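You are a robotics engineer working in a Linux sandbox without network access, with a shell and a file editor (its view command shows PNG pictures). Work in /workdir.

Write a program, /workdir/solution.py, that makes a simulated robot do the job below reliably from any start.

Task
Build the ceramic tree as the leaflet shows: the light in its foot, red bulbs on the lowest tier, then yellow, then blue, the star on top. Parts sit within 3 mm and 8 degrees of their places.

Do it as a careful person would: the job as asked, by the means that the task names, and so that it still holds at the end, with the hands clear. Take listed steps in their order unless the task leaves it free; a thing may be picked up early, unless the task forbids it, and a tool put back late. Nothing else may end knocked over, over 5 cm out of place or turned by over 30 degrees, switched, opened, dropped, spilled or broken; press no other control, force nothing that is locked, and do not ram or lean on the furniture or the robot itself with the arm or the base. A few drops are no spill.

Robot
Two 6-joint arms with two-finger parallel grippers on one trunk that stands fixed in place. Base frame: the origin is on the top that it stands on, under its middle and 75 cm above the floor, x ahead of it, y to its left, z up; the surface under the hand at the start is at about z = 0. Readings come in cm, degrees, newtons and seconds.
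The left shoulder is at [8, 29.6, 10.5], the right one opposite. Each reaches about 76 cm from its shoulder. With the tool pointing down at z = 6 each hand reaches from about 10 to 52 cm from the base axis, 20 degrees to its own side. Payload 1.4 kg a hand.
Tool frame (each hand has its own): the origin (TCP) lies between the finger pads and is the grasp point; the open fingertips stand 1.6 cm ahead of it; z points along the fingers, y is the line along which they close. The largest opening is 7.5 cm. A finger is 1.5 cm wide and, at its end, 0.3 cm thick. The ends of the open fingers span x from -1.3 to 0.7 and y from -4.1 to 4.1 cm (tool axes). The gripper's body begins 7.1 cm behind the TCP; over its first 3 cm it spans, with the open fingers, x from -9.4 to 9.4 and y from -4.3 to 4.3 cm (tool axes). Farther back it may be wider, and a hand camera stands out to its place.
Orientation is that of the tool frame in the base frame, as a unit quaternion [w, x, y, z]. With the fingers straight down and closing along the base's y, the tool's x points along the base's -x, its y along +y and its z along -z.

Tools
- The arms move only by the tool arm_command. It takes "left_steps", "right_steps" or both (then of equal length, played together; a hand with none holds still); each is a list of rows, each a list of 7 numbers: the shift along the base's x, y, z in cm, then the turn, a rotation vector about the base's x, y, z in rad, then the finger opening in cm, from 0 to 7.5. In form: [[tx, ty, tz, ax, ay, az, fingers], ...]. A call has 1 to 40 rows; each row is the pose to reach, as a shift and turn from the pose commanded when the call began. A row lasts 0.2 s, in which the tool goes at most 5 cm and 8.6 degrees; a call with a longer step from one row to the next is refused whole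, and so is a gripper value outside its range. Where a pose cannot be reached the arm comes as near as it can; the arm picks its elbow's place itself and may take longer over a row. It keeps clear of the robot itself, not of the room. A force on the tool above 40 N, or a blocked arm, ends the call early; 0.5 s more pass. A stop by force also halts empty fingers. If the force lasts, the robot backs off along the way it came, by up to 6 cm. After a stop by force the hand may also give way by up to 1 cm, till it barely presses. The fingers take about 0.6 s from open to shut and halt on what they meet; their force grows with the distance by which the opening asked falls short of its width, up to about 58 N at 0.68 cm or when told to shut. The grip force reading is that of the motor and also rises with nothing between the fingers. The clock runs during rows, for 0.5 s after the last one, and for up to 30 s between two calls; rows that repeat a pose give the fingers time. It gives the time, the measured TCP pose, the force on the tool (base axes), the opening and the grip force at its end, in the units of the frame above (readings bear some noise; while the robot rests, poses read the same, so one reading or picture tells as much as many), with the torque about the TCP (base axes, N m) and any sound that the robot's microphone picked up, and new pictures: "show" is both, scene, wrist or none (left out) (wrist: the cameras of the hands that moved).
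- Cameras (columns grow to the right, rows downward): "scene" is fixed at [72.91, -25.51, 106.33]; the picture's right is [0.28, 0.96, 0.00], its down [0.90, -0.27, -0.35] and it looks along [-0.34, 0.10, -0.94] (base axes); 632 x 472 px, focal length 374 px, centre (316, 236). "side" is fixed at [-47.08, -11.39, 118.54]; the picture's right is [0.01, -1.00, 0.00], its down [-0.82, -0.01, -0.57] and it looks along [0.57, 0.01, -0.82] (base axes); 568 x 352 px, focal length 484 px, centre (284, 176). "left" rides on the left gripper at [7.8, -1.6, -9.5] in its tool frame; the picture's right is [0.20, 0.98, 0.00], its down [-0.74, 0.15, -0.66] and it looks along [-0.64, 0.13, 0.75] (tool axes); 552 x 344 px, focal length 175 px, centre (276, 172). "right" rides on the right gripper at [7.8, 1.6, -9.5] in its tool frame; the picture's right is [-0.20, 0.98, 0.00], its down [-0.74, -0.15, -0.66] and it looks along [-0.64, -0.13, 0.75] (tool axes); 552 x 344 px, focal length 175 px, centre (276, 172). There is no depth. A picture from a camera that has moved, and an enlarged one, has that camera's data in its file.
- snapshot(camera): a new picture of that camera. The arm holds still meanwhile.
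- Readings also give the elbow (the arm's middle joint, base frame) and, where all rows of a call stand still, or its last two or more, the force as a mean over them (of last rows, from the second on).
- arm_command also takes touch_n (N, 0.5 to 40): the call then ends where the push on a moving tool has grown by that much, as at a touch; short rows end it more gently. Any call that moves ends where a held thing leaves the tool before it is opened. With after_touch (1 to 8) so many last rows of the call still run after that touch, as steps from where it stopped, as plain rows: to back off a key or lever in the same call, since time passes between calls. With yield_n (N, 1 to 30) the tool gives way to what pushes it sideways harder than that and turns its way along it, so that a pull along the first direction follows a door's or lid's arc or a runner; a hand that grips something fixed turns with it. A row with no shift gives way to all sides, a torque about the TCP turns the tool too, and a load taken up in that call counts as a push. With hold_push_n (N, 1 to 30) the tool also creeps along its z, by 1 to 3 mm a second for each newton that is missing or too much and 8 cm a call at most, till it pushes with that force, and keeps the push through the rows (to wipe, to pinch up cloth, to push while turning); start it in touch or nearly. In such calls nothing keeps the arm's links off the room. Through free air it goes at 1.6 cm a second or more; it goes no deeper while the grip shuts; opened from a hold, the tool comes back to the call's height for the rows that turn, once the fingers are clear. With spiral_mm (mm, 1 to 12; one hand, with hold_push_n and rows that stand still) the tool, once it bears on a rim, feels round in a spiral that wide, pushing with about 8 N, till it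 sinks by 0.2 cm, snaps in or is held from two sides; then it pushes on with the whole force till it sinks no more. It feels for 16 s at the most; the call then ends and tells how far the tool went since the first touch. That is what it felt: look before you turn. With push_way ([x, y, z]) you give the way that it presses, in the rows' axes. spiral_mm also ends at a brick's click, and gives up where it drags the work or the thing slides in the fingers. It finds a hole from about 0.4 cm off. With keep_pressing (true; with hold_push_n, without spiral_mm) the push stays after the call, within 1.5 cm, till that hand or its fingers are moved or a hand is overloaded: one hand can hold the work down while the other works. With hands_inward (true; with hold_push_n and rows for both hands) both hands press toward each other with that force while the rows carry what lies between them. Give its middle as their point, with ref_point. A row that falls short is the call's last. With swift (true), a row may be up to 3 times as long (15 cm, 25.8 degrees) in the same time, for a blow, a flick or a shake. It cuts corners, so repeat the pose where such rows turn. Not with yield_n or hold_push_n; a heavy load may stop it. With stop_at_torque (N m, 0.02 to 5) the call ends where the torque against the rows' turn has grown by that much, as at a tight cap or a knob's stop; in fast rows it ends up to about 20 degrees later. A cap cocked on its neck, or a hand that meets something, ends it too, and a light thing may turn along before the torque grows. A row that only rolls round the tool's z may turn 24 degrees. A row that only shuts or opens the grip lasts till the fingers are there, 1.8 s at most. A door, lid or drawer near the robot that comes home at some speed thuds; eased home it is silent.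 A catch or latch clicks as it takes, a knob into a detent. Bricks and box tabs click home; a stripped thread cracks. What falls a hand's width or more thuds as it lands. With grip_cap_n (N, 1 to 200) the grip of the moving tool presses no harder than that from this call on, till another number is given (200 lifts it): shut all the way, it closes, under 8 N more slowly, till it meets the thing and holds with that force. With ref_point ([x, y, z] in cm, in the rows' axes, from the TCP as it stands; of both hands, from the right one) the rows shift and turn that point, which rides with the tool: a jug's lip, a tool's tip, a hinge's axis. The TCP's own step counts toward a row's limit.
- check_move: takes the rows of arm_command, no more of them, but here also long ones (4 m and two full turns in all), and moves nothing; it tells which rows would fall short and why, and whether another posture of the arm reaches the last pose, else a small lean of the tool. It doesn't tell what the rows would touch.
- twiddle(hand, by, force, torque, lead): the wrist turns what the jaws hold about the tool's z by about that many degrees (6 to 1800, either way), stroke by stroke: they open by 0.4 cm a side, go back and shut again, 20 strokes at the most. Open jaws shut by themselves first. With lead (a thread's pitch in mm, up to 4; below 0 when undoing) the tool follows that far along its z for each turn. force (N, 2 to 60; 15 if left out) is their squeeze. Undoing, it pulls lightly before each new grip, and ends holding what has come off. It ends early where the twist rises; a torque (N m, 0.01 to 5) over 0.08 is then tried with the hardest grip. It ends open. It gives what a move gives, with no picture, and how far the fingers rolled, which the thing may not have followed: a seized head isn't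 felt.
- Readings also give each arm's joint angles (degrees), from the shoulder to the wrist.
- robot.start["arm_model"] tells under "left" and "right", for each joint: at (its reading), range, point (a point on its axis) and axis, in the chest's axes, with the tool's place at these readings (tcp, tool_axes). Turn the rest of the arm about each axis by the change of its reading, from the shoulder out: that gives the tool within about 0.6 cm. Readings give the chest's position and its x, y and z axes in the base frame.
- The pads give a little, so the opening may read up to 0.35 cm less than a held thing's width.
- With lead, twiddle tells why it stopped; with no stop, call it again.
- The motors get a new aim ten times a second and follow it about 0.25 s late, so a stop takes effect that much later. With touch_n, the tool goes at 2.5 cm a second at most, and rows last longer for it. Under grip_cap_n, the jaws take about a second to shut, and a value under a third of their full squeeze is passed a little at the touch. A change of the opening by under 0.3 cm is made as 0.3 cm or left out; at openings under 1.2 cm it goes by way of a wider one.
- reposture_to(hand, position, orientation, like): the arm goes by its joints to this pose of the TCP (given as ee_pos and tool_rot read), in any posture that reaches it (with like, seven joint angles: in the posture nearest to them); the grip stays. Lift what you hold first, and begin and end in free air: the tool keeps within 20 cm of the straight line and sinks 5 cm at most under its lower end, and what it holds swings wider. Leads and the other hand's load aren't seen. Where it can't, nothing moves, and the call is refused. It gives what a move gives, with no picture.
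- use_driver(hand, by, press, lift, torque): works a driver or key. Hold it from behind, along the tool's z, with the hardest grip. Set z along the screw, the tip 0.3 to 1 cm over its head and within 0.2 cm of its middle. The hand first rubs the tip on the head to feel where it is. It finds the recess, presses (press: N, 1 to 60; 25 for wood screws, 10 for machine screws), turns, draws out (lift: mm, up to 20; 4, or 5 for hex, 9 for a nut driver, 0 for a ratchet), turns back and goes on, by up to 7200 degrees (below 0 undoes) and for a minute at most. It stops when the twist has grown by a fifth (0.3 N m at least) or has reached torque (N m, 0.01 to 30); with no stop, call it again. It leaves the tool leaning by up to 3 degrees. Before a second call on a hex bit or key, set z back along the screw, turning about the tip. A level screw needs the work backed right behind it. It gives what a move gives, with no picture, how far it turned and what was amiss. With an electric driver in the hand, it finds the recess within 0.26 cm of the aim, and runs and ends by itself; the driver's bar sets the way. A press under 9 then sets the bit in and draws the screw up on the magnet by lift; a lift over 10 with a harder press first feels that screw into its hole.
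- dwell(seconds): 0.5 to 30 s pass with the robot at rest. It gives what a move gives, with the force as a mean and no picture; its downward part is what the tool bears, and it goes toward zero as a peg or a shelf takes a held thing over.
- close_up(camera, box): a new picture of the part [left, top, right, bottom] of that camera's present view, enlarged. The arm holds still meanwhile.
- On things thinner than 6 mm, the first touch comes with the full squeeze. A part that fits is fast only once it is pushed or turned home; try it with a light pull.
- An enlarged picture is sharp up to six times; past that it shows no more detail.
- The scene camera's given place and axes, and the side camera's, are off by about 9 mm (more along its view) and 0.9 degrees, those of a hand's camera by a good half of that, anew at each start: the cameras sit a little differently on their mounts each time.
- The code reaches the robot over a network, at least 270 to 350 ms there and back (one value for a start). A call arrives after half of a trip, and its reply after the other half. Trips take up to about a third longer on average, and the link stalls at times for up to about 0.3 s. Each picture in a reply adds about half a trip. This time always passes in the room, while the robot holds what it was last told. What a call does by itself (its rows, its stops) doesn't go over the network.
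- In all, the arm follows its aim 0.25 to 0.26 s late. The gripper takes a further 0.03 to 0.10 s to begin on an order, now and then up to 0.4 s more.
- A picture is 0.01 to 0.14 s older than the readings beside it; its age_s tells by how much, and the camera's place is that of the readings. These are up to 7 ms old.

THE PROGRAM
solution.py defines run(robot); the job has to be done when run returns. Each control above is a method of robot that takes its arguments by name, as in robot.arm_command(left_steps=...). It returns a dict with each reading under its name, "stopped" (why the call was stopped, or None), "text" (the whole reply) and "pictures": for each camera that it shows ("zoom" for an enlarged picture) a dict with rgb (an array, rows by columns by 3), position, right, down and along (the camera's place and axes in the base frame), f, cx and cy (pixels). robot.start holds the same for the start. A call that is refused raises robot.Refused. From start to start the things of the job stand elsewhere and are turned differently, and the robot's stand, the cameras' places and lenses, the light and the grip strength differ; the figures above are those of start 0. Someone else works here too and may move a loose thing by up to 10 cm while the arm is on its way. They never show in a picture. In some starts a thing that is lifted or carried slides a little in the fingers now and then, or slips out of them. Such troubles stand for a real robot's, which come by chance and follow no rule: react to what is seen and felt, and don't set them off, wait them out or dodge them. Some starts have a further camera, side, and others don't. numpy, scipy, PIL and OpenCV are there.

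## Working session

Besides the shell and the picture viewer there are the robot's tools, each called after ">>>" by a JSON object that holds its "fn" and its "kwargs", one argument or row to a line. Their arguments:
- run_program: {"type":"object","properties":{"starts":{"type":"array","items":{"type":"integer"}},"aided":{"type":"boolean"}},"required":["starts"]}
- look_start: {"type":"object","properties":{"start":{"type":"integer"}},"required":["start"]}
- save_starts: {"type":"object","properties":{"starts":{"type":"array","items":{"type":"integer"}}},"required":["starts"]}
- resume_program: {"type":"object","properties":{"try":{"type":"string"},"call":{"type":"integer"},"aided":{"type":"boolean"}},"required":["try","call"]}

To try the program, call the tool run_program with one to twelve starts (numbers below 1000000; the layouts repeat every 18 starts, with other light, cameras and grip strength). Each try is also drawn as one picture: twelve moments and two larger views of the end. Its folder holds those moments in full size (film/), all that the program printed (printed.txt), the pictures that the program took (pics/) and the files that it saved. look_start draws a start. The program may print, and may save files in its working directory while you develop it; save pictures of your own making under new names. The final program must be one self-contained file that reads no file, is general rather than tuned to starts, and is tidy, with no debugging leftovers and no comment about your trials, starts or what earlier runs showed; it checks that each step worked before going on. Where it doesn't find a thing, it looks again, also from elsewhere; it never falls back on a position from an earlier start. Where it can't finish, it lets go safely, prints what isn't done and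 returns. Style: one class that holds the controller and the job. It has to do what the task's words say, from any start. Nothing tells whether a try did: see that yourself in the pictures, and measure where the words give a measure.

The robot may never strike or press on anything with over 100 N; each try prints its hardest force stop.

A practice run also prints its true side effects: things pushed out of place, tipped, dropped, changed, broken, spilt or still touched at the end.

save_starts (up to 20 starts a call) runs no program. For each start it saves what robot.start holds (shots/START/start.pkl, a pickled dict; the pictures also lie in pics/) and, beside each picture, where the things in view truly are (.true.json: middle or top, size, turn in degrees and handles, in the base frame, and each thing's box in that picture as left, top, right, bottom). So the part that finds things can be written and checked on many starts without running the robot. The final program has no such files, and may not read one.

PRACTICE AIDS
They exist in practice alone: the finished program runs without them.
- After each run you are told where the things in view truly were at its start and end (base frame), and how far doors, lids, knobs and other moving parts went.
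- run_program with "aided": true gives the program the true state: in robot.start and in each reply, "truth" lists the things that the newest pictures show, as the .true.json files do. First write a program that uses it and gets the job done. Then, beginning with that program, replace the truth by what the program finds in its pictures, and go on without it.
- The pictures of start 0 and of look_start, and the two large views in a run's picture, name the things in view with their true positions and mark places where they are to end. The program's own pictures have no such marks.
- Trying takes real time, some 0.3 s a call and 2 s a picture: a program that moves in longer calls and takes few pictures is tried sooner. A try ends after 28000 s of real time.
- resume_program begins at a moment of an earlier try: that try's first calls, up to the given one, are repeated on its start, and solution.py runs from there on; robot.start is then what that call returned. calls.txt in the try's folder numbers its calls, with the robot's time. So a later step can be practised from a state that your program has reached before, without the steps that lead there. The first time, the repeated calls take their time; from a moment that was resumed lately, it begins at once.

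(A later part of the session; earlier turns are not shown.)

View /workdir/tmp/m.png

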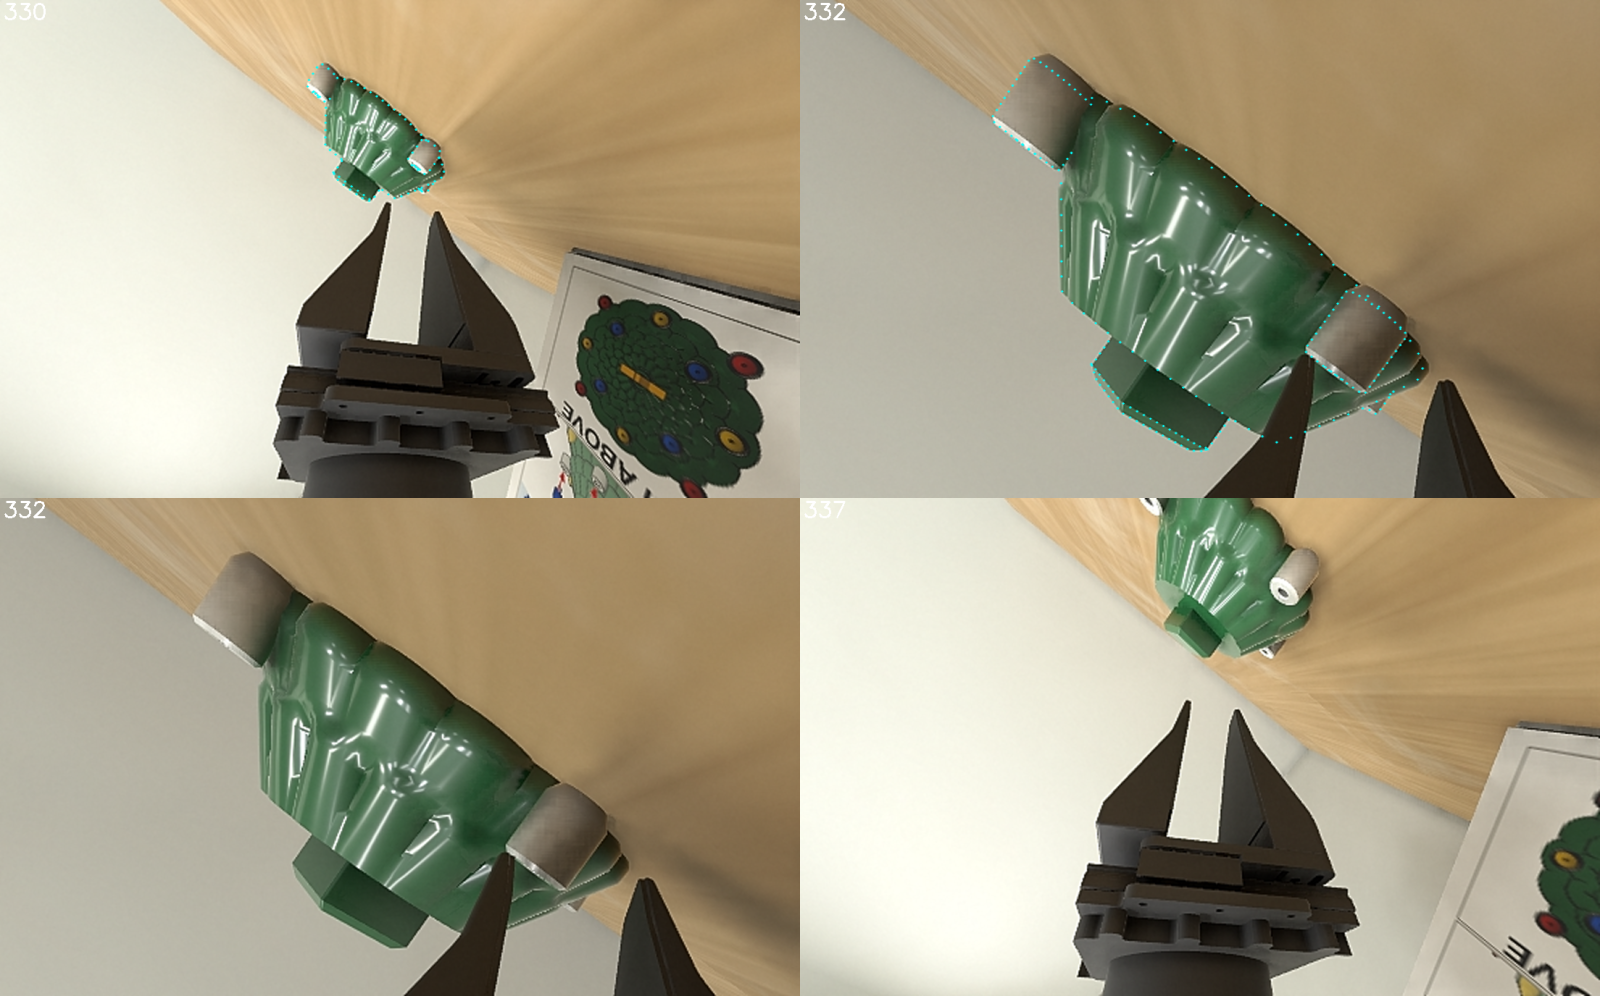

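```bash
cd /workdir; cat dev/p2_things.py
```

```text
def square_turn(picture, pose, scene):
    """By how much the foot's square spigot is turned from a pose; None where the picture doesn't tell.

    For each turn the faint slopes of brightness are summed along the top, the base and the corner of each side.
    """
    scale, yaws = picture['f'] / length(pose[:3, 3]), np.arange(240) * 1.5 * DEG
    if scale < 7:
        return None
    edges = np.linspace([(2.2, -1.9, 5.52), (2.28, -2, 4), (2.23, 2.23, 4.1)],
                        [(2.2, 1.9, 5.52), (2.28, 2, 4), (2.23, 2.23, 5.3)], 17, axis=1)
    points = apply(pose @ turn(2, yaws), edges.reshape(-1, 3)).reshape(-1, 3)
    pixels = project(picture, points).reshape(len(yaws), 3, -1, 2)
    shown = in_frame(picture, pixels, 3) & (cast(np.zeros(3), points, scene)[0] > length(points)).reshape(-1, 3, 17)
    facing = turn(2, yaws)[:, :3, 0] @ inverse(pose)[:3, 3] > 2.28
    shown[:, 1:] &= np.c_[facing, facing | np.roll(facing, -60)][..., None]
    spans = pixels[:, :, -1:] - pixels[:, :, :1]
    along = spans / length(spans)[..., None]
    across = along[..., ::-1] * (1, -1)
    shade = cv2.GaussianBlur(np.log(np.float32(picture['rgb']).sum(2) + 30), (0, 0), max(0.6, 0.035 * scale))
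    slopes = np.stack(np.gradient(shade)[::-1], -1) * max(1, scale / 20)
    slopes, best = np.float32(slopes / (length(slopes)[..., None] + 0.03)), 0
    for offset in np.linspace(-0.12, 0.12, 7) * scale:
        met = sample(slopes, (pixels + offset * across).reshape(-1, 17, 2)).reshape(pixels.shape) * shown[..., None]
        best = np.maximum(best, abs((met * across).sum(-1).mean(-1)) - abs((met * along).sum(-1)).mean(-1))
    score = (best ** 2 * length(spans)[..., 0] / scale).reshape(4, -1, 3).sum((0, 2))
    angle = yaws[score.argmax()]
    rivals = abs(wrap(yaws[:len(score)] - angle, QUARTER)) > 12.5 * DEG
    return wrap(angle, QUARTER) if score.max() > max(1, 2 * score[rivals].max()) else None


def colour_masks(rgb):
    """Where each of the parts' colours shows."""
    red, green, blue = cv2.split(cv2.GaussianBlur(rgb.astype(np.float32), (0, 0), 0.7))
    return {'green': (green > 1.06 * red + 2) & (green > blue),
            'white': (blue > 0.78 * red) & (blue > 100) & (red > 0.95 * green),
            'yellow': (blue < 0.45 * green) & (green > 0.62 * red) & (red > 80),
            'red': (red > 1.75 * green) & (red > 75),
            'blue': (blue > 1.25 * red + 4) & (blue > 1.1 * green + 4)}


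def white_balance(rgb):
    """Gains that give the table's wood its usual colour."""
    pixels = rgb.reshape(-1, 3)[::7].astype(float)
    wood = pixels[(pixels[:, 0] > 1.12 * pixels[:, 1]) & (pixels[:, 0] > 1.5 * pixels[:, 2]) & (pixels[:, 0] > 80)]
    return (190, 158, 111) / np.median(wood, 0) if len(wood) > 500 else np.ones(3)


def blobs(mask):
    """The convex outlines of a mask's patches, largest first."""
    closed = cv2.morphologyEx(mask.astype(np.uint8), cv2.MORPH_CLOSE, np.ones((3, 3)))
    _, labels, stats, _ = cv2.connectedComponentsWithStats(closed)
    for label in 1 + np.argsort(-stats[1:, 4])[:40]:
        left, top, width, height, area = stats[label]
        if area >= 14:
            inside = np.argwhere(labels[top:top + height, left:left + width] == label)[:, ::-1] + (left, top)
            yield hull_of((hull_of(inside)[:, None] + [(0, 0.5), (1, 0.5), (0.5, 0), (0.5, 1)]).reshape(-1, 2))


def hull_of(pixels):
    return cv2.convexHull(np.float32(pixels))[:, 0]


def middle_of(hull):
    moments = cv2.moments(hull)
    return np.float32([moments['m10'], moments['m01']]) / max(moments['m00'], 1e-9)


def likeness(first, second):
    """The overlap of two convex outlines laid middle on middle, from 0 to 1."""
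    common = cv2.intersectConvexConvex(first - middle_of(first), second - middle_of(second))[0]
    return common / (cv2.contourArea(first) + cv2.contourArea(second) - common)


# ---------------------------------------------------------------- the things

SPIGOT, SOCKET_TOP, PEG, BOARD_TOP = 1.6, 1.76, 1.07, 1.7
WALL, TABLE_DEPTH = 21.0, 80.0
GAPE = 1.6
QUARTER = np.pi / 2
TURNS = np.arange(24) * np.pi / 12
LYING = turn(2, TURNS) @ shift(z=0.6) @ turn(1, QUARTER) @ shift(z=-1.8)


def model(solids, colour=None, **traits):
    """A kind of thing.  Traits of a part: the height of the fingertips on it (grip), its width
    and the force there, how deep it goes into its seat, the turn after which it looks the same
    (period), how many such turns have to be tried till it fits (keys), the poses in which it is
    found (rests) and those in which it is put on the table (lays).  Its bulk is the size of the
    marks by which it is known in a picture."""
    corners = np.vstack([piece.corners for piece in solids])
    tinted = [piece.corners for piece in solids if piece.paint in (colour, 'crease' if colour == 'green' else 'grey')]
    traits = {'weight': 0.0, 'period': 0, 'keys': 1, 'parting': GAPE, 'pegged': False, 'seats': {},
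              'rests': shift()[None], 'lays': traits.get('rests', shift()[None]), **traits}
    radius = length(corners[:, :2]).max()
    return SimpleNamespace(solids=solids, corners=corners, colour=colour, tinted=np.vstack(tinted) if colour else None,
                           height=corners[:, 2].max(), radius=radius, bulk=radius if colour else 0.3, **traits)


def spigot(half, foot, paint='crease'):
    top = foot + SPIGOT
    return [lathe([(half, foot), (half, top - 0.25), (half - 0.25, top)], paint, 0.05, sides=4),
            disc(half + 0.03, top - 0.28, paint, 0.05, sides=4)]


def tier(profile, half, ring, phase, weight, bulb_kind, next_kind):
    top = profile[-1][1]
    places = ring * np.c_[np.cos(phase + TURNS[::6]), np.sin(phase + TURNS[::6])]
    solids = [lathe([(profile[0][0] - 0.35, 0)] + profile, 'green', 0.1)] + spigot(half, top)
    for at in places:
        solids += [lathe([(0.772, 0.26), (0.772, SOCKET_TOP - 0.04), (0.73, SOCKET_TOP - 0.01)], 'white', at=at),
                   disc(0.286, SOCKET_TOP, 'dark', at=at)]
    return model(solids, 'green', grip=top + 0.45, width=2 * half, force=40, weight=weight, depth=SPIGOT,
                 period=QUARTER, rests=turn(2, TURNS[:6]), sockets=np.c_[places, np.zeros(4)],
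                 seats={bulb_kind: shift(*places.T, SOCKET_TOP - PEG), next_kind: shift(z=[top])})


def tip():
    """The tree's tip.  Its sixteen boughs don't tell which way the square socket beneath them is turned."""
    bough = [(middle + r * np.cos(a), r * np.sin(a), z) for a in TURNS[::2]
             for middle, r, z in ((2.5, 0.45, 0), (2.52, 0.51, 0.5), (1.82, 0.4, 1.8))]
    solids = [solid(apply(turn(2, k * QUARTER / 4), bough), 'green', 0.03) for k in range(16)]
    solids += [lathe([(2.5, 0), (1.9, 1.8)]), lathe([(2.18, 1.9), (1.16, 3.47)], 'green', 0.05),
               lathe([(0.875, 3.47), (0.875, 5.02), (0.8, 5.1)], 'crease'), disc(0.31, 5.11, 'dark')]
    return model(solids, 'green', grip=4.05, width=1.78, force=30, depth=SPIGOT, period=QUARTER / 4, keys=4,
                 seats={'star': shift(z=[4.1])})


def peg(colour):
    return lathe([(0.157, 0), (0.239, 0.17), (0.239, PEG)], colour)


def bulb(colour):
    return model([peg(colour), lathe([(0.59, PEG), (0.6, 2.25), (0.475, 2.85), (0.097, 3.7)], colour, 0.03)], colour,
                 grip=PEG + 0.55, width=1.2, force=20, depth=PEG, parting=0.6, pegged=True,
                 rests=np.concatenate([shift()[None], LYING]), lays=LYING)


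def star(plane):
    solids = [peg('yellow'), lathe([(0.52, 1.0), (0.52, 2.5)], 'yellow')]
    for angle in np.arange(5) * 72 * DEG:
        kite = [(r * np.sin(angle + side), 3.09 + r * np.cos(angle + side))
                for r, side in ((0, 0), (1.99, 0), (0.93, -36 * DEG), (0.93, 36 * DEG))]
        solids.append(solid(apply(plane, [(x, y, z) for x, z in kite for y in (-0.39, 0.39)]), 'yellow', 0.03))
    return model(solids, 'yellow', grip=2.65, width=0.8, force=20, depth=1.0, period=np.pi, pegged=True,
                 rests=shift(z=BOARD_TOP - 1.0) @ turn(2, TURNS[:12]), lays=[])


def fallen(part, leans, slants, **traits):
    """A part as it lies after a fall, leaning by some degrees; laid down at a small slant, it gets up by itself."""
    rests, lays = (np.concatenate([turn(2, turns) @ shift(z=-apply(pose, part.corners)[:, 2].min()) @ pose
                                   for pose in turn(1, np.array(angles) * DEG)])
                   for angles, turns in ((leans, TURNS), (slants, TURNS[::2])))
    return SimpleNamespace(**{**vars(part), 'rests': rests, 'lays': lays, **traits})


def board():
    """The peg board; the star's hole is its origin."""
    holes = np.array([(0, 0)] + list(itertools.product(4.6 + 3.7 * np.arange(4), (-3.7, 0, 3.7))))
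    return model([box((-2.6, 18.3), (-5.7, 5.7), (0, BOARD_TOP))]
                 + [disc(0.29, BOARD_TOP + 0.01, 'dark', 0.03, at=at) for at in holes], holes=holes)


def leaflet():
    """The leaning sheet with its green drawings, and the wall behind it."""
    sheet = turn(1, 32 * DEG)
    drawings = np.array([(-5.2, 22.5, 2.1), (-15.1, 21.2, 2.0), (15.1, 13.0, 2.3), (5.0, 12.4, 2.0), (-5.1, 11.8, 2.2),
                         (-15.1, 11.2, 2.0), (15.1, 2.8, 1.9), (-5.1, 4.2, 2.2), (-15.2, 4.5, 3.3)])
    face = apply(sheet, list(itertools.product([0], (-21, 21), (0, 29.7))))
    solids = [solid(np.vstack([face, [(17, -21, 0), (17, 21, 0)]])), box((WALL, 60), (-200, 200), (0, 200))]
    solids += [solid(apply(sheet @ shift(-0.05, y, z) @ turn(1, QUARTER), disc(r, 0, None).corners), 'green', 0.3)
               for y, z, r in drawings]
    paper = list(itertools.product([0], (-19.7, -10.3, 0, 10.3, 19.7), (2.5, 12, 21))) + [(0, 5, 6.5), (0, 5, 24.5)]
    return model(solids, green=apply(sheet, np.c_[np.zeros(9), drawings[:, :2]]), white=apply(sheet, paper),
                 neither=np.vstack([apply(sheet, [(0, 15, 22)]), [(-2, y, 0) for y in range(-18, 19, 9)]]))


MODELS = {
    'foot': model([lathe([(6.62, 0), (6.62, 1.18)]), lathe([(6.62, 1.18), (4.3, 2.15)], 'white'),
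                   lathe([(4.3, 2.15), (3.9, 4.0)], 'dark'), disc(3.9, 4.01, 'crease', 0.05),
                   disc(1.58, 5.61, 'crease', 0.05)] + spigot(2.28, 4.0, None), 'white',
                  grip=4.45, width=4.56, force=50, weight=10.0, depth=0, period=QUARTER, rests=turn(2, TURNS[:6:2]),
                  seats={'light': shift(z=[4.4]), 'large tier': shift(z=[4.0])}),
    'light': model([lathe([(1.5, 0), (1.5, 2.08)], 'grey'), disc(1.5, 2.09, 'crease'),
                    lathe([(0.8, 2.08), (0.65, 2.27), (0.1, 2.6)], 'yellow', 0.05)], 'white',
                   grip=1.55, width=3.0, force=25, depth=1.2),
    'large tier': tier([(6.87, 0.36), (5.92, 2.0), (4.42, 4.4)], 1.79, 7.19, QUARTER / 2, 3.5,
                       'red bulb', 'medium tier'),
    'medium tier': tier([(5.49, 0.28), (4.76, 1.8), (3.41, 4.0)], 1.39, 5.79, 0, 2.1,
                        'yellow bulb', 'small tier'),
    'small tier': tier([(4.19, 0.25), (3.52, 1.8), (2.51, 3.6)], 1.03, 4.49, QUARTER / 2, 1.1,
                       'blue bulb', 'tip'),
    'tip': tip(),
    'red bulb': bulb('red'), 'yellow bulb': bulb('yellow'), 'blue bulb': bulb('blue'),
    'star': star(shift()), 'board': board(), 'leaflet': leaflet()}

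# A fallen tip shows its plain underside; a star stands on two points, or lies flat and is gripped by two.
PLAIN_TIP = [lathe([(2.87, 0), (2.95, 0.5), (1.1, 3.47)], 'green', 0.1), lathe([(0.875, 3.4), (0.875, 5.1)], 'green')]
FALLEN = [('light', fallen(MODELS['light'], [90, 180], [35, 90])),
          ('small tier', fallen(MODELS['small tier'], [128], [50])),
          ('tip', fallen(MODELS['tip'], [115], [47], solids=PLAIN_TIP)),
          ('star', fallen(MODELS['star'], [72, 144], [72])),
          ('star', fallen(star(turn(2, QUARTER)), [90], [90], width=3.7, grip=3.1))]

GROWN_TREE = [lathe([(7.9, 4), (7.9, 8.4), (5.2, 16.8), (2.0, 25)], sides=12)]

# The leaflet's steps: which kind of part goes onto which.
STEPS = [(guest, host) for host in MODELS for guest in MODELS[host].seats]
KIT = ['foot'] + [guest for guest, host in STEPS for _ in MODELS[host].seats[guest]]


# ---------------------------------------------------------------- the robot's shape

# A finger by stations along it: z, x of its front and back edge, thickness.
FINGER = np.array([(1.21, 0.74, -0.28, 0.28), (1.0, 0.72, -0.55, 0.32), (-0.05, 0.7, -1.7, 0.53),
                   (-1.44, 0.74, -2.84, 0.76), (-5.4, 0.73, -6.04, 2.42)])
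PINCH = np.array([0.15, 0.0, 0.8])
GRIPPER = [box((-9.4, 0.8), (-4.6, 4.6), (-8.5, -5.4)), rod((-4.4, 0, -9), (-4.4, 0, -19), 3.6)]
LIMBS = [[lathe([(5.0, 0), (5.0, 14)], sides=8)], [rod((0, 0, 0), (0, 0, UPPER_ARM), 4.2)],
         [rod((0, 0, 0), (4, 0, FOREARM_RISE), 4.2), rod((4, 0, FOREARM_RISE), (FOREARM, 0, FOREARM_RISE), 3.8)],
         [rod((0, 0, 0), (WRIST, 0, 0), 4.5)]]
STAND = [lathe([(4.8, 0), (4.8, 5.5)], sides=12), rod((0, 0, 5), (-19, 0, 59), 2.8),
         rod((-16, -4, 68), (-16, 4, 68), 7.0)] + [box((2.4, 9.6), (y - 10, y + 10), (0, 0.6)) for y in (-30, 30)]

# The arms keep this far from the stand and from each other's base.
KEEP_OUT = STAND + [lathe([(6.0, 0), (6.0, 7.5)], sides=12), rod((0, 0, 5), (-19, 0, 59), 4.0)]
PLINTH = [lathe([(11.5, 0), (11.5, 12)], sides=12)]


def fingers(opening):
    return [solid([(x, side * (opening / 2 + y), z) for z, front, back, thickness in stations
                   for x in (front, back) for y in (0.028 - 0.043 * z, thickness)], 'finger', blur)
            for side in (-1, 1) for stations, blur in ((FINGER[:4], 0.02), (FINGER[3:], 0.05))]


def hand_balls(opening, lens):
    """Balls (x, y, z, radius) that cover the hand, the bulky parts with some room to spare."""
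    finger = [(0.6, 1.07, 0.14), (-0.2, 1.07, 0.14), (0.55, 0.55, 0.2), (-0.85, 0.5, 0.2), (0.45, -0.05, 0.27),
              (-1.45, -0.1, 0.27), (0.35, -1.44, 0.4), (-1.05, -1.44, 0.4), (-2.45, -1.44, 0.4), (0.1, -3.0, 0.8),
              (-1.7, -3.2, 0.8), (-3.5, -3.2, 0.8), (-0.2, -4.8, 1.2), (-2.6, -4.8, 1.2), (-5.0, -4.9, 1.2)]
    return np.array([(x, side * (opening / 2 + r), z, r) for x, z, r in finger for side in (-1, 1)]
                    + [(x, y, -7.0, 2.1) for x in (-7.9, -4.4, -0.7) for y in (-3.2, 0, 3.2)]
                    + [(-4.4, 0, z, 4.6) for z in (-10.5, -14, -18)]
                    + [(*(lens + (1.25, 0, -2.4)), 1.6)] + [(x, lens[1] * x / 8, -12.4, 1.2) for x in (2, 4.5, 7)])


def limb_balls(frames):
    """Centres of balls of 5.5 cm radius along the upper arm, the forearm, the wrist and its motor."""
    return np.concatenate([apply(frames[:, 1], np.outer((12, 19, UPPER_ARM), Z)),
                           apply(frames[:, 2], [(x, 0, FOREARM_RISE) for x in (4, 11, 18, FOREARM)]),
                           apply(frames[:, 4], np.outer((0, 4.5), Z))], 1)


def part_balls(part):
    """Balls that fill a part, in its own frame."""
    radius = min(part.radius, 1.2)
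    reach = part.radius - radius
    rings = [(r * np.cos(a), r * np.sin(a), radius, radius)
             for r, angles in ((reach, TURNS[::2]), (reach / 2, TURNS[::4])) if r > 0.5 for a in angles]
    return np.array(rings + [(0, 0, z, radius) for z in (radius, part.height - radius)])


def gaps(centres, radii, pose, solids, horizon):
    """For each row of balls the least gap to some solids, up to the horizon."""
    local = apply(inverse(pose), centres)
    least = np.full(local.shape[:-1], float(horizon))
    for piece in solids:
        rough = length(local - piece.centre) - piece.radius - radii
        near = rough < least
        if near.any():
            exact = (local[near] @ piece.planes[:, :3].T + piece.planes[:, 3]).max(1) - radii[near.nonzero()[-1]]
            least[near] = np.minimum(least[near], np.maximum(rough[near], exact))
    return least.min(-1)


def grasp(part, pose, tilt):
    """The tool's poses on a part at some poses, tilted from the part's axis about the line along which it closes."""
    tips = np.array([(x, 0, z) for z, *edges, _ in FINGER[:3] for x in edges])
    hold = attitude(0, tilt) @ shift(*-PINCH)
    tool = pose @ shift(z=part.grip - apply(hold, tips)[..., 2].min(-1)) @ hold
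    floor = np.maximum(apply(pose, part.corners)[..., 2].min(-1), 0) + 0.25
    return shift(z=np.maximum(floor - apply(tool, tips)[..., 2].min(-1), 0)) @ tool
```

```bash
cd /workdir; cat dev/p5_motion.py; grep -h -E "^[0-9]+ (tug |PLAN tug|grip)" runs/06[0-4]_start{149,167,131}/dbg.txt 2>/dev/null | grep -A2 "PLAN tug" | cut -c1-140 | head -80
```

```text
    # ------------------------------------------------------------ moving

    def send(self, arm, rows, **options):
        """Plays rows of commanded joint angles."""
        rows = np.vstack([spaced(arm.mount, np.array([arm.command, rows[0]]), 1.2, 6.5 * DEG)[1:-1], rows])
        for chunk in np.array_split(rows, 1 + (len(rows) - 1) // 24):
            start, poses = tool_pose(arm.mount, arm.command), tool_pose(arm.mount, chunk)
            turns = Rotation.from_matrix(poses[:, :3, :3] @ start[:3, :3].T).as_rotvec()
            steps = np.c_[poses[:, :3, 3] - start[:3, 3], turns, np.full(len(chunk), arm.opening)]
            reply = self.robot.arm_command(**{arm.name + '_steps': steps.tolist()}, **options)
            self.read(arm, reply)
            short = 'out of reach' in reply['text'] and length(arm.told[:3, 3] - poses[-1, :3, 3]) > 0.7
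            arm.command = chunk[-1]
            if short or reply['stopped']:
                arm.command, arm.sag, arm.lead = arm.reading, np.zeros(6), 0.0
            if short:
                arm.barred.append(rows[-1])
                raise RuntimeError(f'the {arm.name} arm falls short')
            if reply['stopped']:
                raise RuntimeError(f"the {arm.name} arm was stopped: {reply['stopped']}")
            if self.has_lost(arm):
                raise RuntimeError(f'the {arm.held.kind} has slipped out')

    @staticmethod
    def has_lost(arm):
        return arm.held is not None and arm.width < 0.5 * arm.held.model.width

    @staticmethod
    def burden(arm):
        return arm.held.model.weight if arm.held else 0.0

    def follow(self, arm, path, free=True, **options):
        """Drives an arm through rows of true joint angles, leading each joint for its friction and the load.

        What a move through free air falls short by is allowed for in the moves that follow.
        """
        aims = path + arm.reading - arm.joints
        busy = np.ptp(aims, axis=0) > 0.05 * DEG
        ways = np.sign(np.diff(aims, axis=0))
        rows = np.where(busy, aims + JOINT_LAG * np.vstack([ways[0], ways]), arm.command - arm.lead)
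        leads = give(arm.base, path, self.burden(arm))
        arm.lead = leads[-1]
        self.send(arm, rows + leads, **options)
        miss = (arm.reading - aims[-1]) * busy * free
        allowance = miss * (0.9 - 0.4 / (1 + (miss / (0.2 * DEG)) ** 2))
        before, after = tool_pose(arm.mount, np.array([arm.command, arm.command + allowance]))
        arm.command = arm.command + allowance
        arm.sag = arm.sag + np.r_[twist_of(inverse(before) @ after)[:3], after[:3, 3] - before[:3, 3]]

    def line(self, arm, goal, step):
        """Rows of true joint angles that take the tool straight to a pose."""
        twist = twist_of(inverse(arm.pose) @ goal)
        path = solve_joints(arm.base, np.array([arm.pose @ motion(twist * share) for share in np.arange(7) / 6]))
        if joint_margin(path[-1] - arm.errors[:6]) < -0.5 * DEG:
            raise RuntimeError(f"a pose is out of the {arm.name} arm's reach")
        return spaced(arm.base, path, step, 6.5 * DEG)

    def slide(self, arm, goal, step=1.2, free=True):
        self.follow(arm, self.line(arm, goal, step), free)

    def alight(self, arm, goal):
        """Comes down on a pose with every joint on the move, so that friction acts alike each time."""
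        end, above = solve_joints(arm.base, np.array([goal, shift(z=0.8) @ goal]))
        back = np.where(above - end > 1e-6, 1, -1) * np.clip(abs(above - end), 1.3 * JOINT_LAG, 4 * DEG)
        lead_in = self.line(arm, tool_pose(arm.base, end + 0.95 * back), 1.2)
        self.follow(arm, np.vstack([lead_in, end + np.outer((1, 0.66, 0.33, 0), back)]))

    def highest(self, arm, pose, height):
        """A pose raised by up to that height, as far as the arm can follow."""
        poses = shift(z=np.linspace(0, height, 13)) @ pose
        reached = joint_margin(solve_joints(arm.base, poses) - arm.errors[:6]) > DEG
        return poses[np.cumprod(reached[1:]).sum()]

    def lift(self, arm, height):
        self.slide(arm, self.highest(arm, arm.pose, height))

    def grip(self, arm, force):
        arm.opening, arm.sag = 0.0, np.zeros(6)
        self.send(arm, arm.command[None], grip_cap_n=force)

    @staticmethod
    def relax(arm):
        """Stops allowing for what the moves have fallen short by, once the cause of that is gone."""
        told = shift(*-arm.sag[3:]) @ tool_pose(arm.mount, arm.command) @ motion(-arm.sag * (1, 1, 1, 0, 0, 0))
        arm.command, arm.sag = solve_joints(arm.mount, told), np.zeros(6)

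    def release(self, arm, opening):
        """Opens the fingers and takes the strain off the joints, so that the hand stays where it is."""
        if arm.held:
            self.relax(arm)
        arm.opening, arm.held, arm.lead = min(opening, 7.5), None, 0.0
        self.send(arm, arm.reading[None])

    def clearances(self, arm, joints, opening, load=None):
        """For each row of joint angles the gap to the table, to the robot and to each thing, up to 4 cm."""
        frames = links(arm.base, joints)
        balls = hand_balls(opening, arm.camera.pose[:3, 3])
        if load:
            filling = part_balls(load.model)
            balls = np.vstack([balls, np.c_[apply(load.pose, filling[:, :3]), filling[:, 3]]])
        hand, limbs = apply(frames[:, 6], balls[:, :3]), limb_balls(frames)
        centres, radii = np.concatenate([hand, limbs], 1), np.r_[balls[:, 3], np.full(limbs.shape[1], 5.5)]
        other = self.arms[arm is self.arms[0]]
        parked = links(other.base, other.rest)
        obstacles = [(self.world(thing), thing.solids) for thing in self.things if thing is not arm.held]
        obstacles += [(np.eye(4), KEEP_OUT), (parked[0], PLINTH), *zip(parked, LIMBS), (parked[6], other.solids)]
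        return np.array([(centres[..., 2] - radii).min(1)]
                        + [gaps(hand, balls[:, 3] + 2.2 - 1.4 * k, frames[:, k], LIMBS[k], 4) for k in (0, 1)]
                        + [gaps(centres, radii, pose, solids, 4) for pose, solids in obstacles])

    def strain(self, arm, poses, opening, focus=None, rise=0.0, room=0.0, weight=0.0, load=None):
        """What tool poses cost: much near joint limits and things or with the focus hidden, endless if impossible."""
        joints = solve_joints(arm.base, np.stack([poses, shift(z=rise) @ poses]))
        readings = joints - arm.errors[:6]
        leeway = np.minimum(readings - JOINT_RANGE[0], JOINT_RANGE[1] - readings).min(0)
        lenses = apply(poses, [arm.camera.pose[:3, 3]])[..., 0, :]
        possible = (leeway.min(-1) > 1.5 * DEG) & (lenses[..., 2] > 1)
        bent = abs(give(arm.base, joints[0], weight)).max(-1) / MOST_GIVE
        possible &= bent < 0.9
        for barred in arm.barred:
            possible &= (abs(readings - barred).max(-1) > 12 * DEG).all(0)
        cost = np.full(possible.shape, np.inf)
        if possible.any():
            gap = np.minimum(self.clearances(arm, joints[0][possible], opening, load) - room, 3)
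            cost[possible] = ((8 * DEG / leeway[possible]).sum(1) + 1.5 * (1 - poses[possible][:, 2, 2] ** 2)
                              + 4 * bent[possible] ** 2
                              + np.where(gap > 0.03, 0.6 / (abs(gap) + 0.1) - 0.6 / 3.1, np.inf).sum(0))
            if focus is not None:
                scene = [(self.world(thing), thing.solids) for thing in self.things if thing is not arm.held]
                for point in focus + 0.7 * turn(2, TURNS[::8])[:, :3, 0]:
                    rays = lenses[possible] - point
                    cost[possible] += 3 * (cast(point, rays, scene + [(np.eye(4), STAND)])[0] < length(rays))
        return cost

    def travel(self, arm, goal, opening=None):
        """Takes the tool to a pose by the shortest free route, with the other arm parked."""
        self.park(self.arms[arm is self.arms[0]])
        self.route(arm, solve_joints(arm.base, goal), opening)

    def route(self, arm, goal, opening=None):
        """Drives an arm to some joint angles by the shortest free path; where none is roomy, a tighter one will do."""
        opening = arm.opening if opening is None else opening
        width = arm.width if arm.held else max(opening, arm.width)
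        ends = np.array([arm.joints, goal])
        at_ends = self.clearances(arm, ends, width, arm.held)
        ample = np.r_[7.0, 1.0, 1.0, np.full(len(at_ends) - 3, min(3.5, 2.0 + self.doubt(None, arm)))][:, None]
        for share, detours in ((1.0, 0), (0.6, 4), (0.3, 8)):
            for path in self.paths(arm, ends, detours):
                joints = spaced(arm.base, path, 1.5, 7 * DEG)
                gained = 0.25 * share * np.arange(len(joints))
                needed = np.minimum(share * ample, np.minimum(at_ends[:, :1] + gained, at_ends[:, 1:] + gained[::-1]))
                bearable = abs(give(arm.base, joints, self.burden(arm))).max() < MOST_GIVE * (1.25 - 0.25 * share)
                if bearable and (self.clearances(arm, joints, width, arm.held) > needed - 0.4).all():
                    arm.opening = opening
                    if arm.held:
                        self.loosen(arm.held, slack(arm.held.model, 0.7, 0.02))
                    return self.follow(arm, spaced(arm.base, path, 2.6 if arm.held else 3.6, 6.5 * DEG))
        raise RuntimeError(f'the {arm.name} arm has no free route')

    def paths(self, arm, ends, detours):
        """Paths between two postures by way of raised ones and of so many chance ones, the shortest first."""
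        lifts = np.array([(0, 0, 0, 0, 0, 0), (0, -7, 0, 0, 0, 0), (0, -15, -3, 0, 0, 0), (0, -30, -5, 0, 0, 0),
                          (0, -5, -6, 11, 0, 0), (0, -10, -12, 22, 0, 0)])
        lifts = np.vstack([lifts, lifts[2] + self.dice.normal(size=(detours, 6)) * (12, 8, 12, 12, 12, 20)]) * DEG
        folded = np.array([0, -20, 95, 60, 0, 0]) * DEG
        limits = JOINT_RANGE + arm.errors[:6] + [[DEG], [-DEG]]
        vias = [np.clip([*(end + lifts), folded + end * (1, 0, 0, 0, 0, 1)], *limits) for end in ends]
        paths = [np.array([ends[0], first, second, ends[1]]) for first in vias[0] for second in vias[1]]
        return sorted(paths, key=lambda path: length(np.diff(path, axis=0) * (3, 3, 2, 1, 1, 1)).sum())

    def park(self, arm):
        """Raises a hand out of the other's way."""
        if abs(arm.joints - arm.rest).max() > 10 * DEG:
            self.route(arm, arm.rest)

    def choose_rest(self, arm):
        swings = np.arange(-40, 41, 10) * DEG
        postures = np.outer(swings, np.eye(6)[0]) + np.array([0, -25, 75, 65, 0, 0]) * DEG
        room = np.minimum(self.clearances(arm, postures, 7.5)[3:].min(0), 3.9)
        arm.rest = postures[(room + 0.5 * swings * np.sign(arm.base[1, 3])).argmax()]

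    def viewpoints(self, arm, target, distances):
        """Tool poses from which the hand's camera has a point in the free half of its view, with their costs."""
        camera = arm.camera
        ray = camera.pose[:3, :3] @ unproject(camera.picture, (camera.picture['cx'], 0.55 * camera.picture['cy']))
        ahead = camera.pose[:3, 3] + np.outer(distances, ray / length(ray))
        attitudes = attitude(TURNS[:, None], np.arange(0, 51, 12.5) * DEG).reshape(-1, 1, 4, 4)
        poses = (shift(*target) @ attitudes @ shift(*-ahead.T)).reshape(-1, 4, 4)
        cost = self.strain(arm, poses, 7.5, target, room=2.5) + 0.08 * np.tile(distances, len(attitudes))
        return poses, np.where(poses[:, 2, 3] > 10, cost, np.inf)
```

```bash
cd /workdir; ls -d runs/*_start{5,23,41,59,77,95,113,131,149,167,6,24,42,60,78,96,114,132,150,168} 2>/dev/null | tail -40 | tr '\n' ' '; echo; for d in runs/06[0-5]_start{149,167,131,150,168,132}; do [ -f $d/dbg.txt ] && { echo == $d; grep -E -A1 "^[0-9]+ (tug )|PLAN tug" $d/dbg.txt | grep -E "tug|grip" | cut -c1-120; }; done 2>/dev/null | head -90
```

```text
runs/021_start5 runs/021_start6 runs/022_start5 runs/023_start5 runs/024_start5 runs/025_start5 runs/026_start5 runs/027_start59 runs/027_start60 runs/029_start60 runs/031_start77 runs/031_start78 runs/032_start77 runs/033_start95 runs/033_start96 runs/034_start96 runs/035_start96 runs/036_start96 runs/037_start96 runs/038_start77 runs/039_start96 runs/040_start96 runs/041_start96 runs/042_start77 runs/043_start96 runs/044_start77 runs/046_start113 runs/046_start114 runs/046_start131 runs/046_start132 runs/047_start113 runs/048_start113 runs/049_start113 runs/050_start113 runs/060_start149 runs/061_start149 runs/062_start149 runs/064_start150 runs/064_start167 runs/065_start168 
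== runs/060_start149
 107   198 PLAN tug large tier [ 79.13 -15.33   0.  ] 0.0 [-0.84 -8.18 -0.  ] cost -11.4
 124   228 PLAN tug large tier [ 79.94 -17.82  -0.  ] 2.4 [-11.81  -1.97  -0.  ] cost -10.2
 281   580 PLAN tug medium tier [80.   11.35 -0.01] 0.0 [-2.93 -4.74 -0.  ] cost -10.2
 296   613 PLAN tug medium tier [80.12 10.18 -0.  ] 2.4 [-14.48   3.93  -0.  ] cost 1.1
 311   657 PLAN tug medium tier [76.48 11.15 -0.  ] 2.4 [-10.85   2.94  -0.  ] cost -8.4
== runs/061_start149
 107     2 PLAN tug large tier [ 79.13 -15.33   0.  ] 0.0 [-0.84 -8.18 -0.  ] cost -10.9
 130    48 PLAN tug large tier [ 79.83 -16.66  -0.  ] 0.0 [-0.74 -6.07 -0.  ] cost -11.2
 149    91 PLAN tug large tier [ 80.57 -18.08  -0.  ] 2.4 [-12.39  -2.    -0.  ] cost -7.0
== runs/062_start149
== runs/064_start167
 106   223 PLAN tug large tier [ 79.08 -16.27   0.  ] 0.0 [-0.91 -8.14 -0.  ] cost -10.7
 126   272 PLAN tug large tier [ 80.06 -18.09  -0.  ] 2.4 [-10.88  -1.81  -0.  ] cost -5.3
 147   331 PLAN tug large tier [ 71.41 -17.06  -0.  ] 2.4 [-4.9 -1.  -0. ] cost -5.7
 407   970 PLAN tug medium tier [79.82 10.77  0.01] 0.0 [-2.94 -4.72 -0.  ] cost -10.1
 424  1007 PLAN tug medium tier [80.02  9.14 -0.  ] 2.4 [-10.22   2.87  -0.  ] cost 6.4
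 447  1052 PLAN tug medium tier [80.75  8.69 -0.  ] 2.4 [-9.22  2.62 -0.  ] cost 6.8
 464  1097 PLAN tug medium tier [73.19 11.27 -0.  ] 2.4 [-7.7   2.14 -0.  ] cost -6.7
== runs/064_start150
 117   254 PLAN tug large tier [79.05 -9.04 -0.02] 0.0 [-4.52  6.83  0.  ] cost -10.8
 142   303 PLAN tug large tier [79.12 -7.3   0.  ] 0.0 [-3.36  4.85  0.  ] cost -11.0
 161   344 PLAN tug large tier [79.04 -5.87 -0.  ] 2.4 [-13.67  -4.55  -0.  ] cost -2.0
== runs/065_start168
 113   286 PLAN tug large tier [78.97 -9.25 -0.02] 0.0 [-4.51  6.81  0.  ] cost -11.0
 130   329 PLAN tug large tier [79.08 -7.17 -0.  ] 2.4 [-12.06  -3.84  -0.  ] cost -0.9
```

```bash
cd /workdir; cat dev/ck.py; cat dev/exp.sh; cat dev/res.sh; sed -n 1,200p dev/harness.py
```

```text
import sys; sys.path[:0]=['/workdir/dev','/workdir']
from harness import *
import ov,glob
def ck(run,n=None):
    d=ov.rundir(run); cks=sorted(int(f.split('_')[-1][:-4]) for f in glob.glob(d+'/ck_*.pkl')); n=max(c for c in cks if n is None or c<=n)
    D=Dev.__new__(Dev); D.f=open(os.devnull,'w'); D.t0=time.time(); D.recs=[]; D.robot=SimpleNamespace(n=n,Refused=Exception); D.restore(d+'/ck_%d.pkl'%n); os.chdir('/workdir/tmp'); return D
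def names(D,arm): return ['table','own0','own1']+[t.kind for t in D.things if t is not arm.held]+['keepout','plinth','o0','o1','o2','o3','ohand']
#!/bin/bash
# exp.sh RUN START CK : stub that resumes from a checkpoint and runs body() of tmp/body.py
cd /workdir && bash dev/build.sh && { echo "import sys; sys.path[:0]=['/workdir/dev','/workdir/tmp']"; echo "from harness import *"; cat tmp/body.py; echo "def run(robot): session(robot,body,'/workdir/runs/$(printf %03d $1)_start$2/ck_$3.pkl')"; } > solution.py
#!/bin/bash
# res.sh RUN START CK LEGS : stub that resumes from a checkpoint and does so many legs
cd /workdir && bash dev/build.sh && cat > solution.py <<F
import sys; sys.path.insert(0,'/workdir/dev')
from harness import *
def body(D):
    for k in range($4):
        if not D.undone(): break
        if D.attempt(D.advance,*D.undone()[0]): D.attempt(D.recover)
def run(robot): session(robot,body,'/workdir/runs/$(printf %03d $1)_start$2/ck_$3.pkl')
F
"""dev wrapper: logging, records of fits, checkpoints"""
import io,contextlib,sys,time,pickle,os,traceback,importlib.util
import numpy as np
np.set_printoptions(precision=2,suppress=True,linewidth=200)
import tree
from tree import *
class Proxy:
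    def __init__(s,robot,log): s.robot=robot; s.start=robot.start; s.Refused=robot.Refused; s.n=0; s.npic=0; s.log=log; s.last=None; s.truth=None; s.t=0; s.clock=0; s.cap=1300; s.lastmove=None
    def __getattr__(s,name):
        f=getattr(s.robot,name)
        def call(**k):
            if s.n>s.cap: raise SystemError('dev cap')
            t=time.time(); r=f(**k); s.t+=time.time()-t; s.n+=1; s.last=r
            if 'truth' in r: s.truth=r['truth']
            if 'clock' in r: s.clock=r['clock']
            if name=='arm_command':
                s.lastmove=r
                for l in r['text'].split('\n'):
                    if not l.startswith(('clock','stops so far','left_','right_','chest','left joints','right joints')) and l.strip(): s.log('   TEXT',l[:200])
            return r
        return call
class Dev(TreeBuilder):
    verbose=1
    def __init__(s,robot):
        s.f=open('dbg.txt','w',buffering=1); s.t0=time.time(); s.recs=[]; s.moves=[]; s.real=robot
        s.robot=Proxy(robot,s.log); super().__init__(s.robot)
    def log(s,*a): print('%4d %5.0f'%(s.robot.n,time.time()-s.t0),*a,file=s.f)
    def shoot(s,camera,*a,**k):
        v=super().shoot(camera,*a,**k); v.n=s.robot.n; v.fits=[]
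        s.recs.append(dict(n=v.n,cam=camera.name,pic={k:v for k,v in v.picture.items() if k!='rgb'},fits=v.fits,eye=s.world(camera),
            state=[(t.kind,s.world(t)) for t in s.things],arms=[(a.reading.copy(),a.errors.copy(),a.width) for a in s.arms],truth=s.robot.last.get('truth')))
        return v
    def snap(s,camera,*a):
        p=super().snap(camera,*a); arm=camera.parent
        if arm:
            sw=twist_of(inverse(shift(*arm.offset)@arm.told@camera.given)@picture_pose(p)); a,b=length(sw[:3])/DEG,length(sw[3:])
            if a>0.25 or b>0.15: s.log('  SWAY %.2f deg %.2f cm'%(a,b))
        return p
    def read_ends(s,view,b,*a):
        p=b.pose.copy(); super().read_ends(view,b,*a)
        if p[:3,2]@b.pose[:3,2]<0: s.log('  FLIP',b.kind)
    def read_square(s,view,foot,scene):
        b=yaw_of(s.world(foot)); sd=np.sqrt(s.relation(None,foot)[2][2,2]); super().read_square(view,foot,scene); d=yaw_of(s.world(foot))-b
        if abs(d)>2*DEG or sd>4*DEG: s.log('  square %.1f -> %.1f sd %.1f'%(b/DEG,(b+d)/DEG,np.sqrt(s.relation(None,foot)[2][2,2])/DEG))
    def settle(s,view,body,sights,pose,*a):
        keep={}; fo=tree.fit_outline
        def spy(*a): keep['fit']=fo(*a); return keep['fit']
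        tree.fit_outline=spy
        try: r=super().settle(view,body,sights,pose,*a)
        finally: tree.fit_outline=fo
        fit=keep['fit']; kind=getattr(body,'kind','hand')
        if fit is not None and hasattr(view,'fits'):
            ch=twist_of(inverse(sights.expected)@fit.pose); chi=ch@np.linalg.solve(sights.spread,ch)
            view.fits.append((kind,body.slot,fit.pose,r,fit.share,chi,fit.count,fit.information,sights.expected,getattr(body.parent,'name',getattr(body.parent,'kind',None))))
        return r
    def study(s,view,targets=()):
        before=list(s.things); t=time.time(); r=super().study(view,targets)
        short=lambda k:k.replace(' bulb','').replace(' tier','')
        s.log('  pic',view.camera.name,'f%d'%view.picture['f'],' '.join('%s%s:%.2f/%.0f'%('' if f[3] else '!',short(f[0]),f[4],f[5]) for f in view.fits),'%.1fs'%(time.time()-t),
              *['+%s%s'%(short(x.kind),x.pose[:3,3].round(1)) for x in s.things if not any(x is y for y in before)],*['-%s%s'%(short(x.kind),x.pose[:3,3].round(1)) for x in before if not any(x is y for y in s.things)])
        return r
    def follow(s,arm,path,free=True,**k):
        goal=tool_pose(arm.base,path[-1]); d=goal[:3,3]-arm.pose[:3,3]; caller=sys._getframe(1).f_code.co_name
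        super().follow(arm,path,free,**k)
        if caller!='route': s.log('  '+caller,d,'miss',arm.pose[:3,3]-goal[:3,3],'F',np.array(s.robot.lastmove[arm.name+'_contact_force']).round(0),'w',arm.width)
    def route(s,arm,goal,opening=None):
        t=time.time(); super().route(arm,goal,opening); s.log('  route',arm.name,arm.pose[:3,3].round(1),(arm.joints/DEG).round(0),'miss',arm.pose[:3,3]-tool_pose(arm.base,goal)[:3,3])
    def grip(s,arm,force):
        super().grip(arm,force); s.log('  grip ->',arm.width,s.robot.lastmove[arm.name+'_grip_force'])
    def release(s,arm,opening):
        p=arm.pose[:3,3].copy(); super().release(arm,opening); s.log('  release ->',arm.width,arm.pose[:3,3]-p)
    def advance(s,*a):
        s.checkpoint()
        try: super().advance(*a)
        finally: s.close(False)
    def attempt(s,step,*a):
        with contextlib.redirect_stdout(io.StringIO()): t=super().attempt(step,*a)
        if t: s.log('MISHAP',step.__name__,type(t).__name__,t,*(traceback.format_exception(t)[-3:] if isinstance(t,(IndexError,KeyError,ValueError)) else ()))
        return t
    def plan(s,things,goals):
        t=time.time(); p=super().plan(things,goals)
        if p is None: return None
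        st=p.station
        s.log('PLAN',p.thing.kind,s.world(p.thing)[:3,3].round(1),p.arm.name,'tilt %.0f cost %.1f'%(99 if p.tilt is None else p.tilt/DEG,p.cost),'->',getattr(st.host,'kind','table'),st.seat,(s.world(st.host)@st.seats[0])[:3,3].round(1),'%.1fs'%(time.time()-t))
        return p
    def resiting(s,foot):
        p=super().resiting(foot)
        if p: s.log('PLAN foot',foot.pose[:3,3].round(1),p.arm.name,'tilt %.0f cost %.1f'%(p.tilt/DEG,p.cost),'-> table',p.station.seats[0,:3,3])
        return p
    def making_way(s,*a):
        s.log('MAKEWAY?'); p=super().making_way(*a)
        if p: s.log('PLAN makeway',p.thing.kind,p.arm.name,p.tilt/DEG,p.cost,p.station.seats[0,:3,3])
        return p
    def tug(s,l): s.log('PLAN tug',l.thing.kind,l.thing.pose[:3,3],l.opening,l.stroke,'cost %.1f'%l.cost); super().tug(l)
    def clearing(s,*a):
        p=super().clearing(*a)
        if p: s.log('PLAN clearing',p.thing.kind,s.world(p.thing)[:3,3],p.arm.name,p.tilt/DEG,p.cost,(s.world(p.station.host)@p.station.seats[0])[:3,3])
        return p
    def probe(s,thing,host,seat,tag):
        rel,_,S=s.relation(host,thing); off=s.world(thing)[:3,3]-(s.world(host)@seat)[:3,3]; rel=inverse(seat)@rel
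        s.log('  REL',tag,off,'tilt',rel[:2,2]/DEG,'yaw %.1f'%(yaw_of(rel)/DEG),'sd',np.sqrt(np.diag(S))[3:],'host',s.world(host)[:3,3],'ht %.1f'%(np.arccos(min(1,s.world(host)[2,2]))/DEG))
    def search(s,*k): s.log('SEARCH',k[0] if len(k)==1 else [x for x in set(k) if len(s.loose(x))!=k.count(x)]); super().search(*k)
    def audit(s): s.checkpoint(); s.log('AUDIT'); super().audit()
    def dump(s):
        for t in [t for t in s.things if t.seat is None]:
            W=s.world(t); s.log('   ',t.kind,W[:3,3],'yaw %.0f tilt %.1f'%(yaw_of(W)/DEG,np.arccos(min(1,W[2,2]))/DEG),'seen',t.sightings,'sd',np.sqrt(np.diag(s.relation(None,t)[2]))[2:5]*(57,1,1))
        for a in [a for a in s.arms if hasattr(a,'camera')]: s.log('   ',a.name,a.errors[:6]/DEG,'sd',np.sqrt(np.diag(s.spread))[a.slot:a.slot+6]/DEG,'base',a.errors[12:]*(57,57,57,1,1,1),'cam',twist_of(inverse(a.camera.given)@a.camera.pose)*(57,57,57,1,1,1))
    def checkpoint(s):
        pickle.dump({k:getattr(s,k) for k in s.__dict__ if k not in('f','t0','recs','moves','real','robot')},open('ck_%d.pkl'%s.robot.n,'wb'))
    def restore(s,path):
        s.__dict__.update(pickle.load(open(path,'rb'))); s.robot.n=int(path.split('_')[-1][:-4])
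        for t in s.things: t.model=next((m for k,m in FALLEN if k==t.kind and len(m.rests)==len(t.model.rests)),MODELS[t.kind]); t.solids=t.model.solids
        s.__dict__.setdefault("missed",None); [(t.__dict__.setdefault("tries",[]),t.__dict__.setdefault("tilt",0.0)) for t in s.things]
        for a in s.arms: a.__dict__.setdefault("lead",0.0); a.offset=np.linalg.solve(a.sums[:,:6],a.sums[:,6])[3:]
    def close(s,end=True):
        if end: s.dump(); s.log('END robot time %.0f clock %.0f'%(s.robot.t,s.robot.clock))
        pickle.dump(s.recs,open('recs.pkl','wb'))
def session(robot,body,ck=None):
    D=Dev(robot)
    try:
        if ck: D.restore(ck)
        body(D)
    except Exception: D.log(traceback.format_exc()); print('EXC',traceback.format_exc().split('\n')[-2])
    finally: D.close()
```

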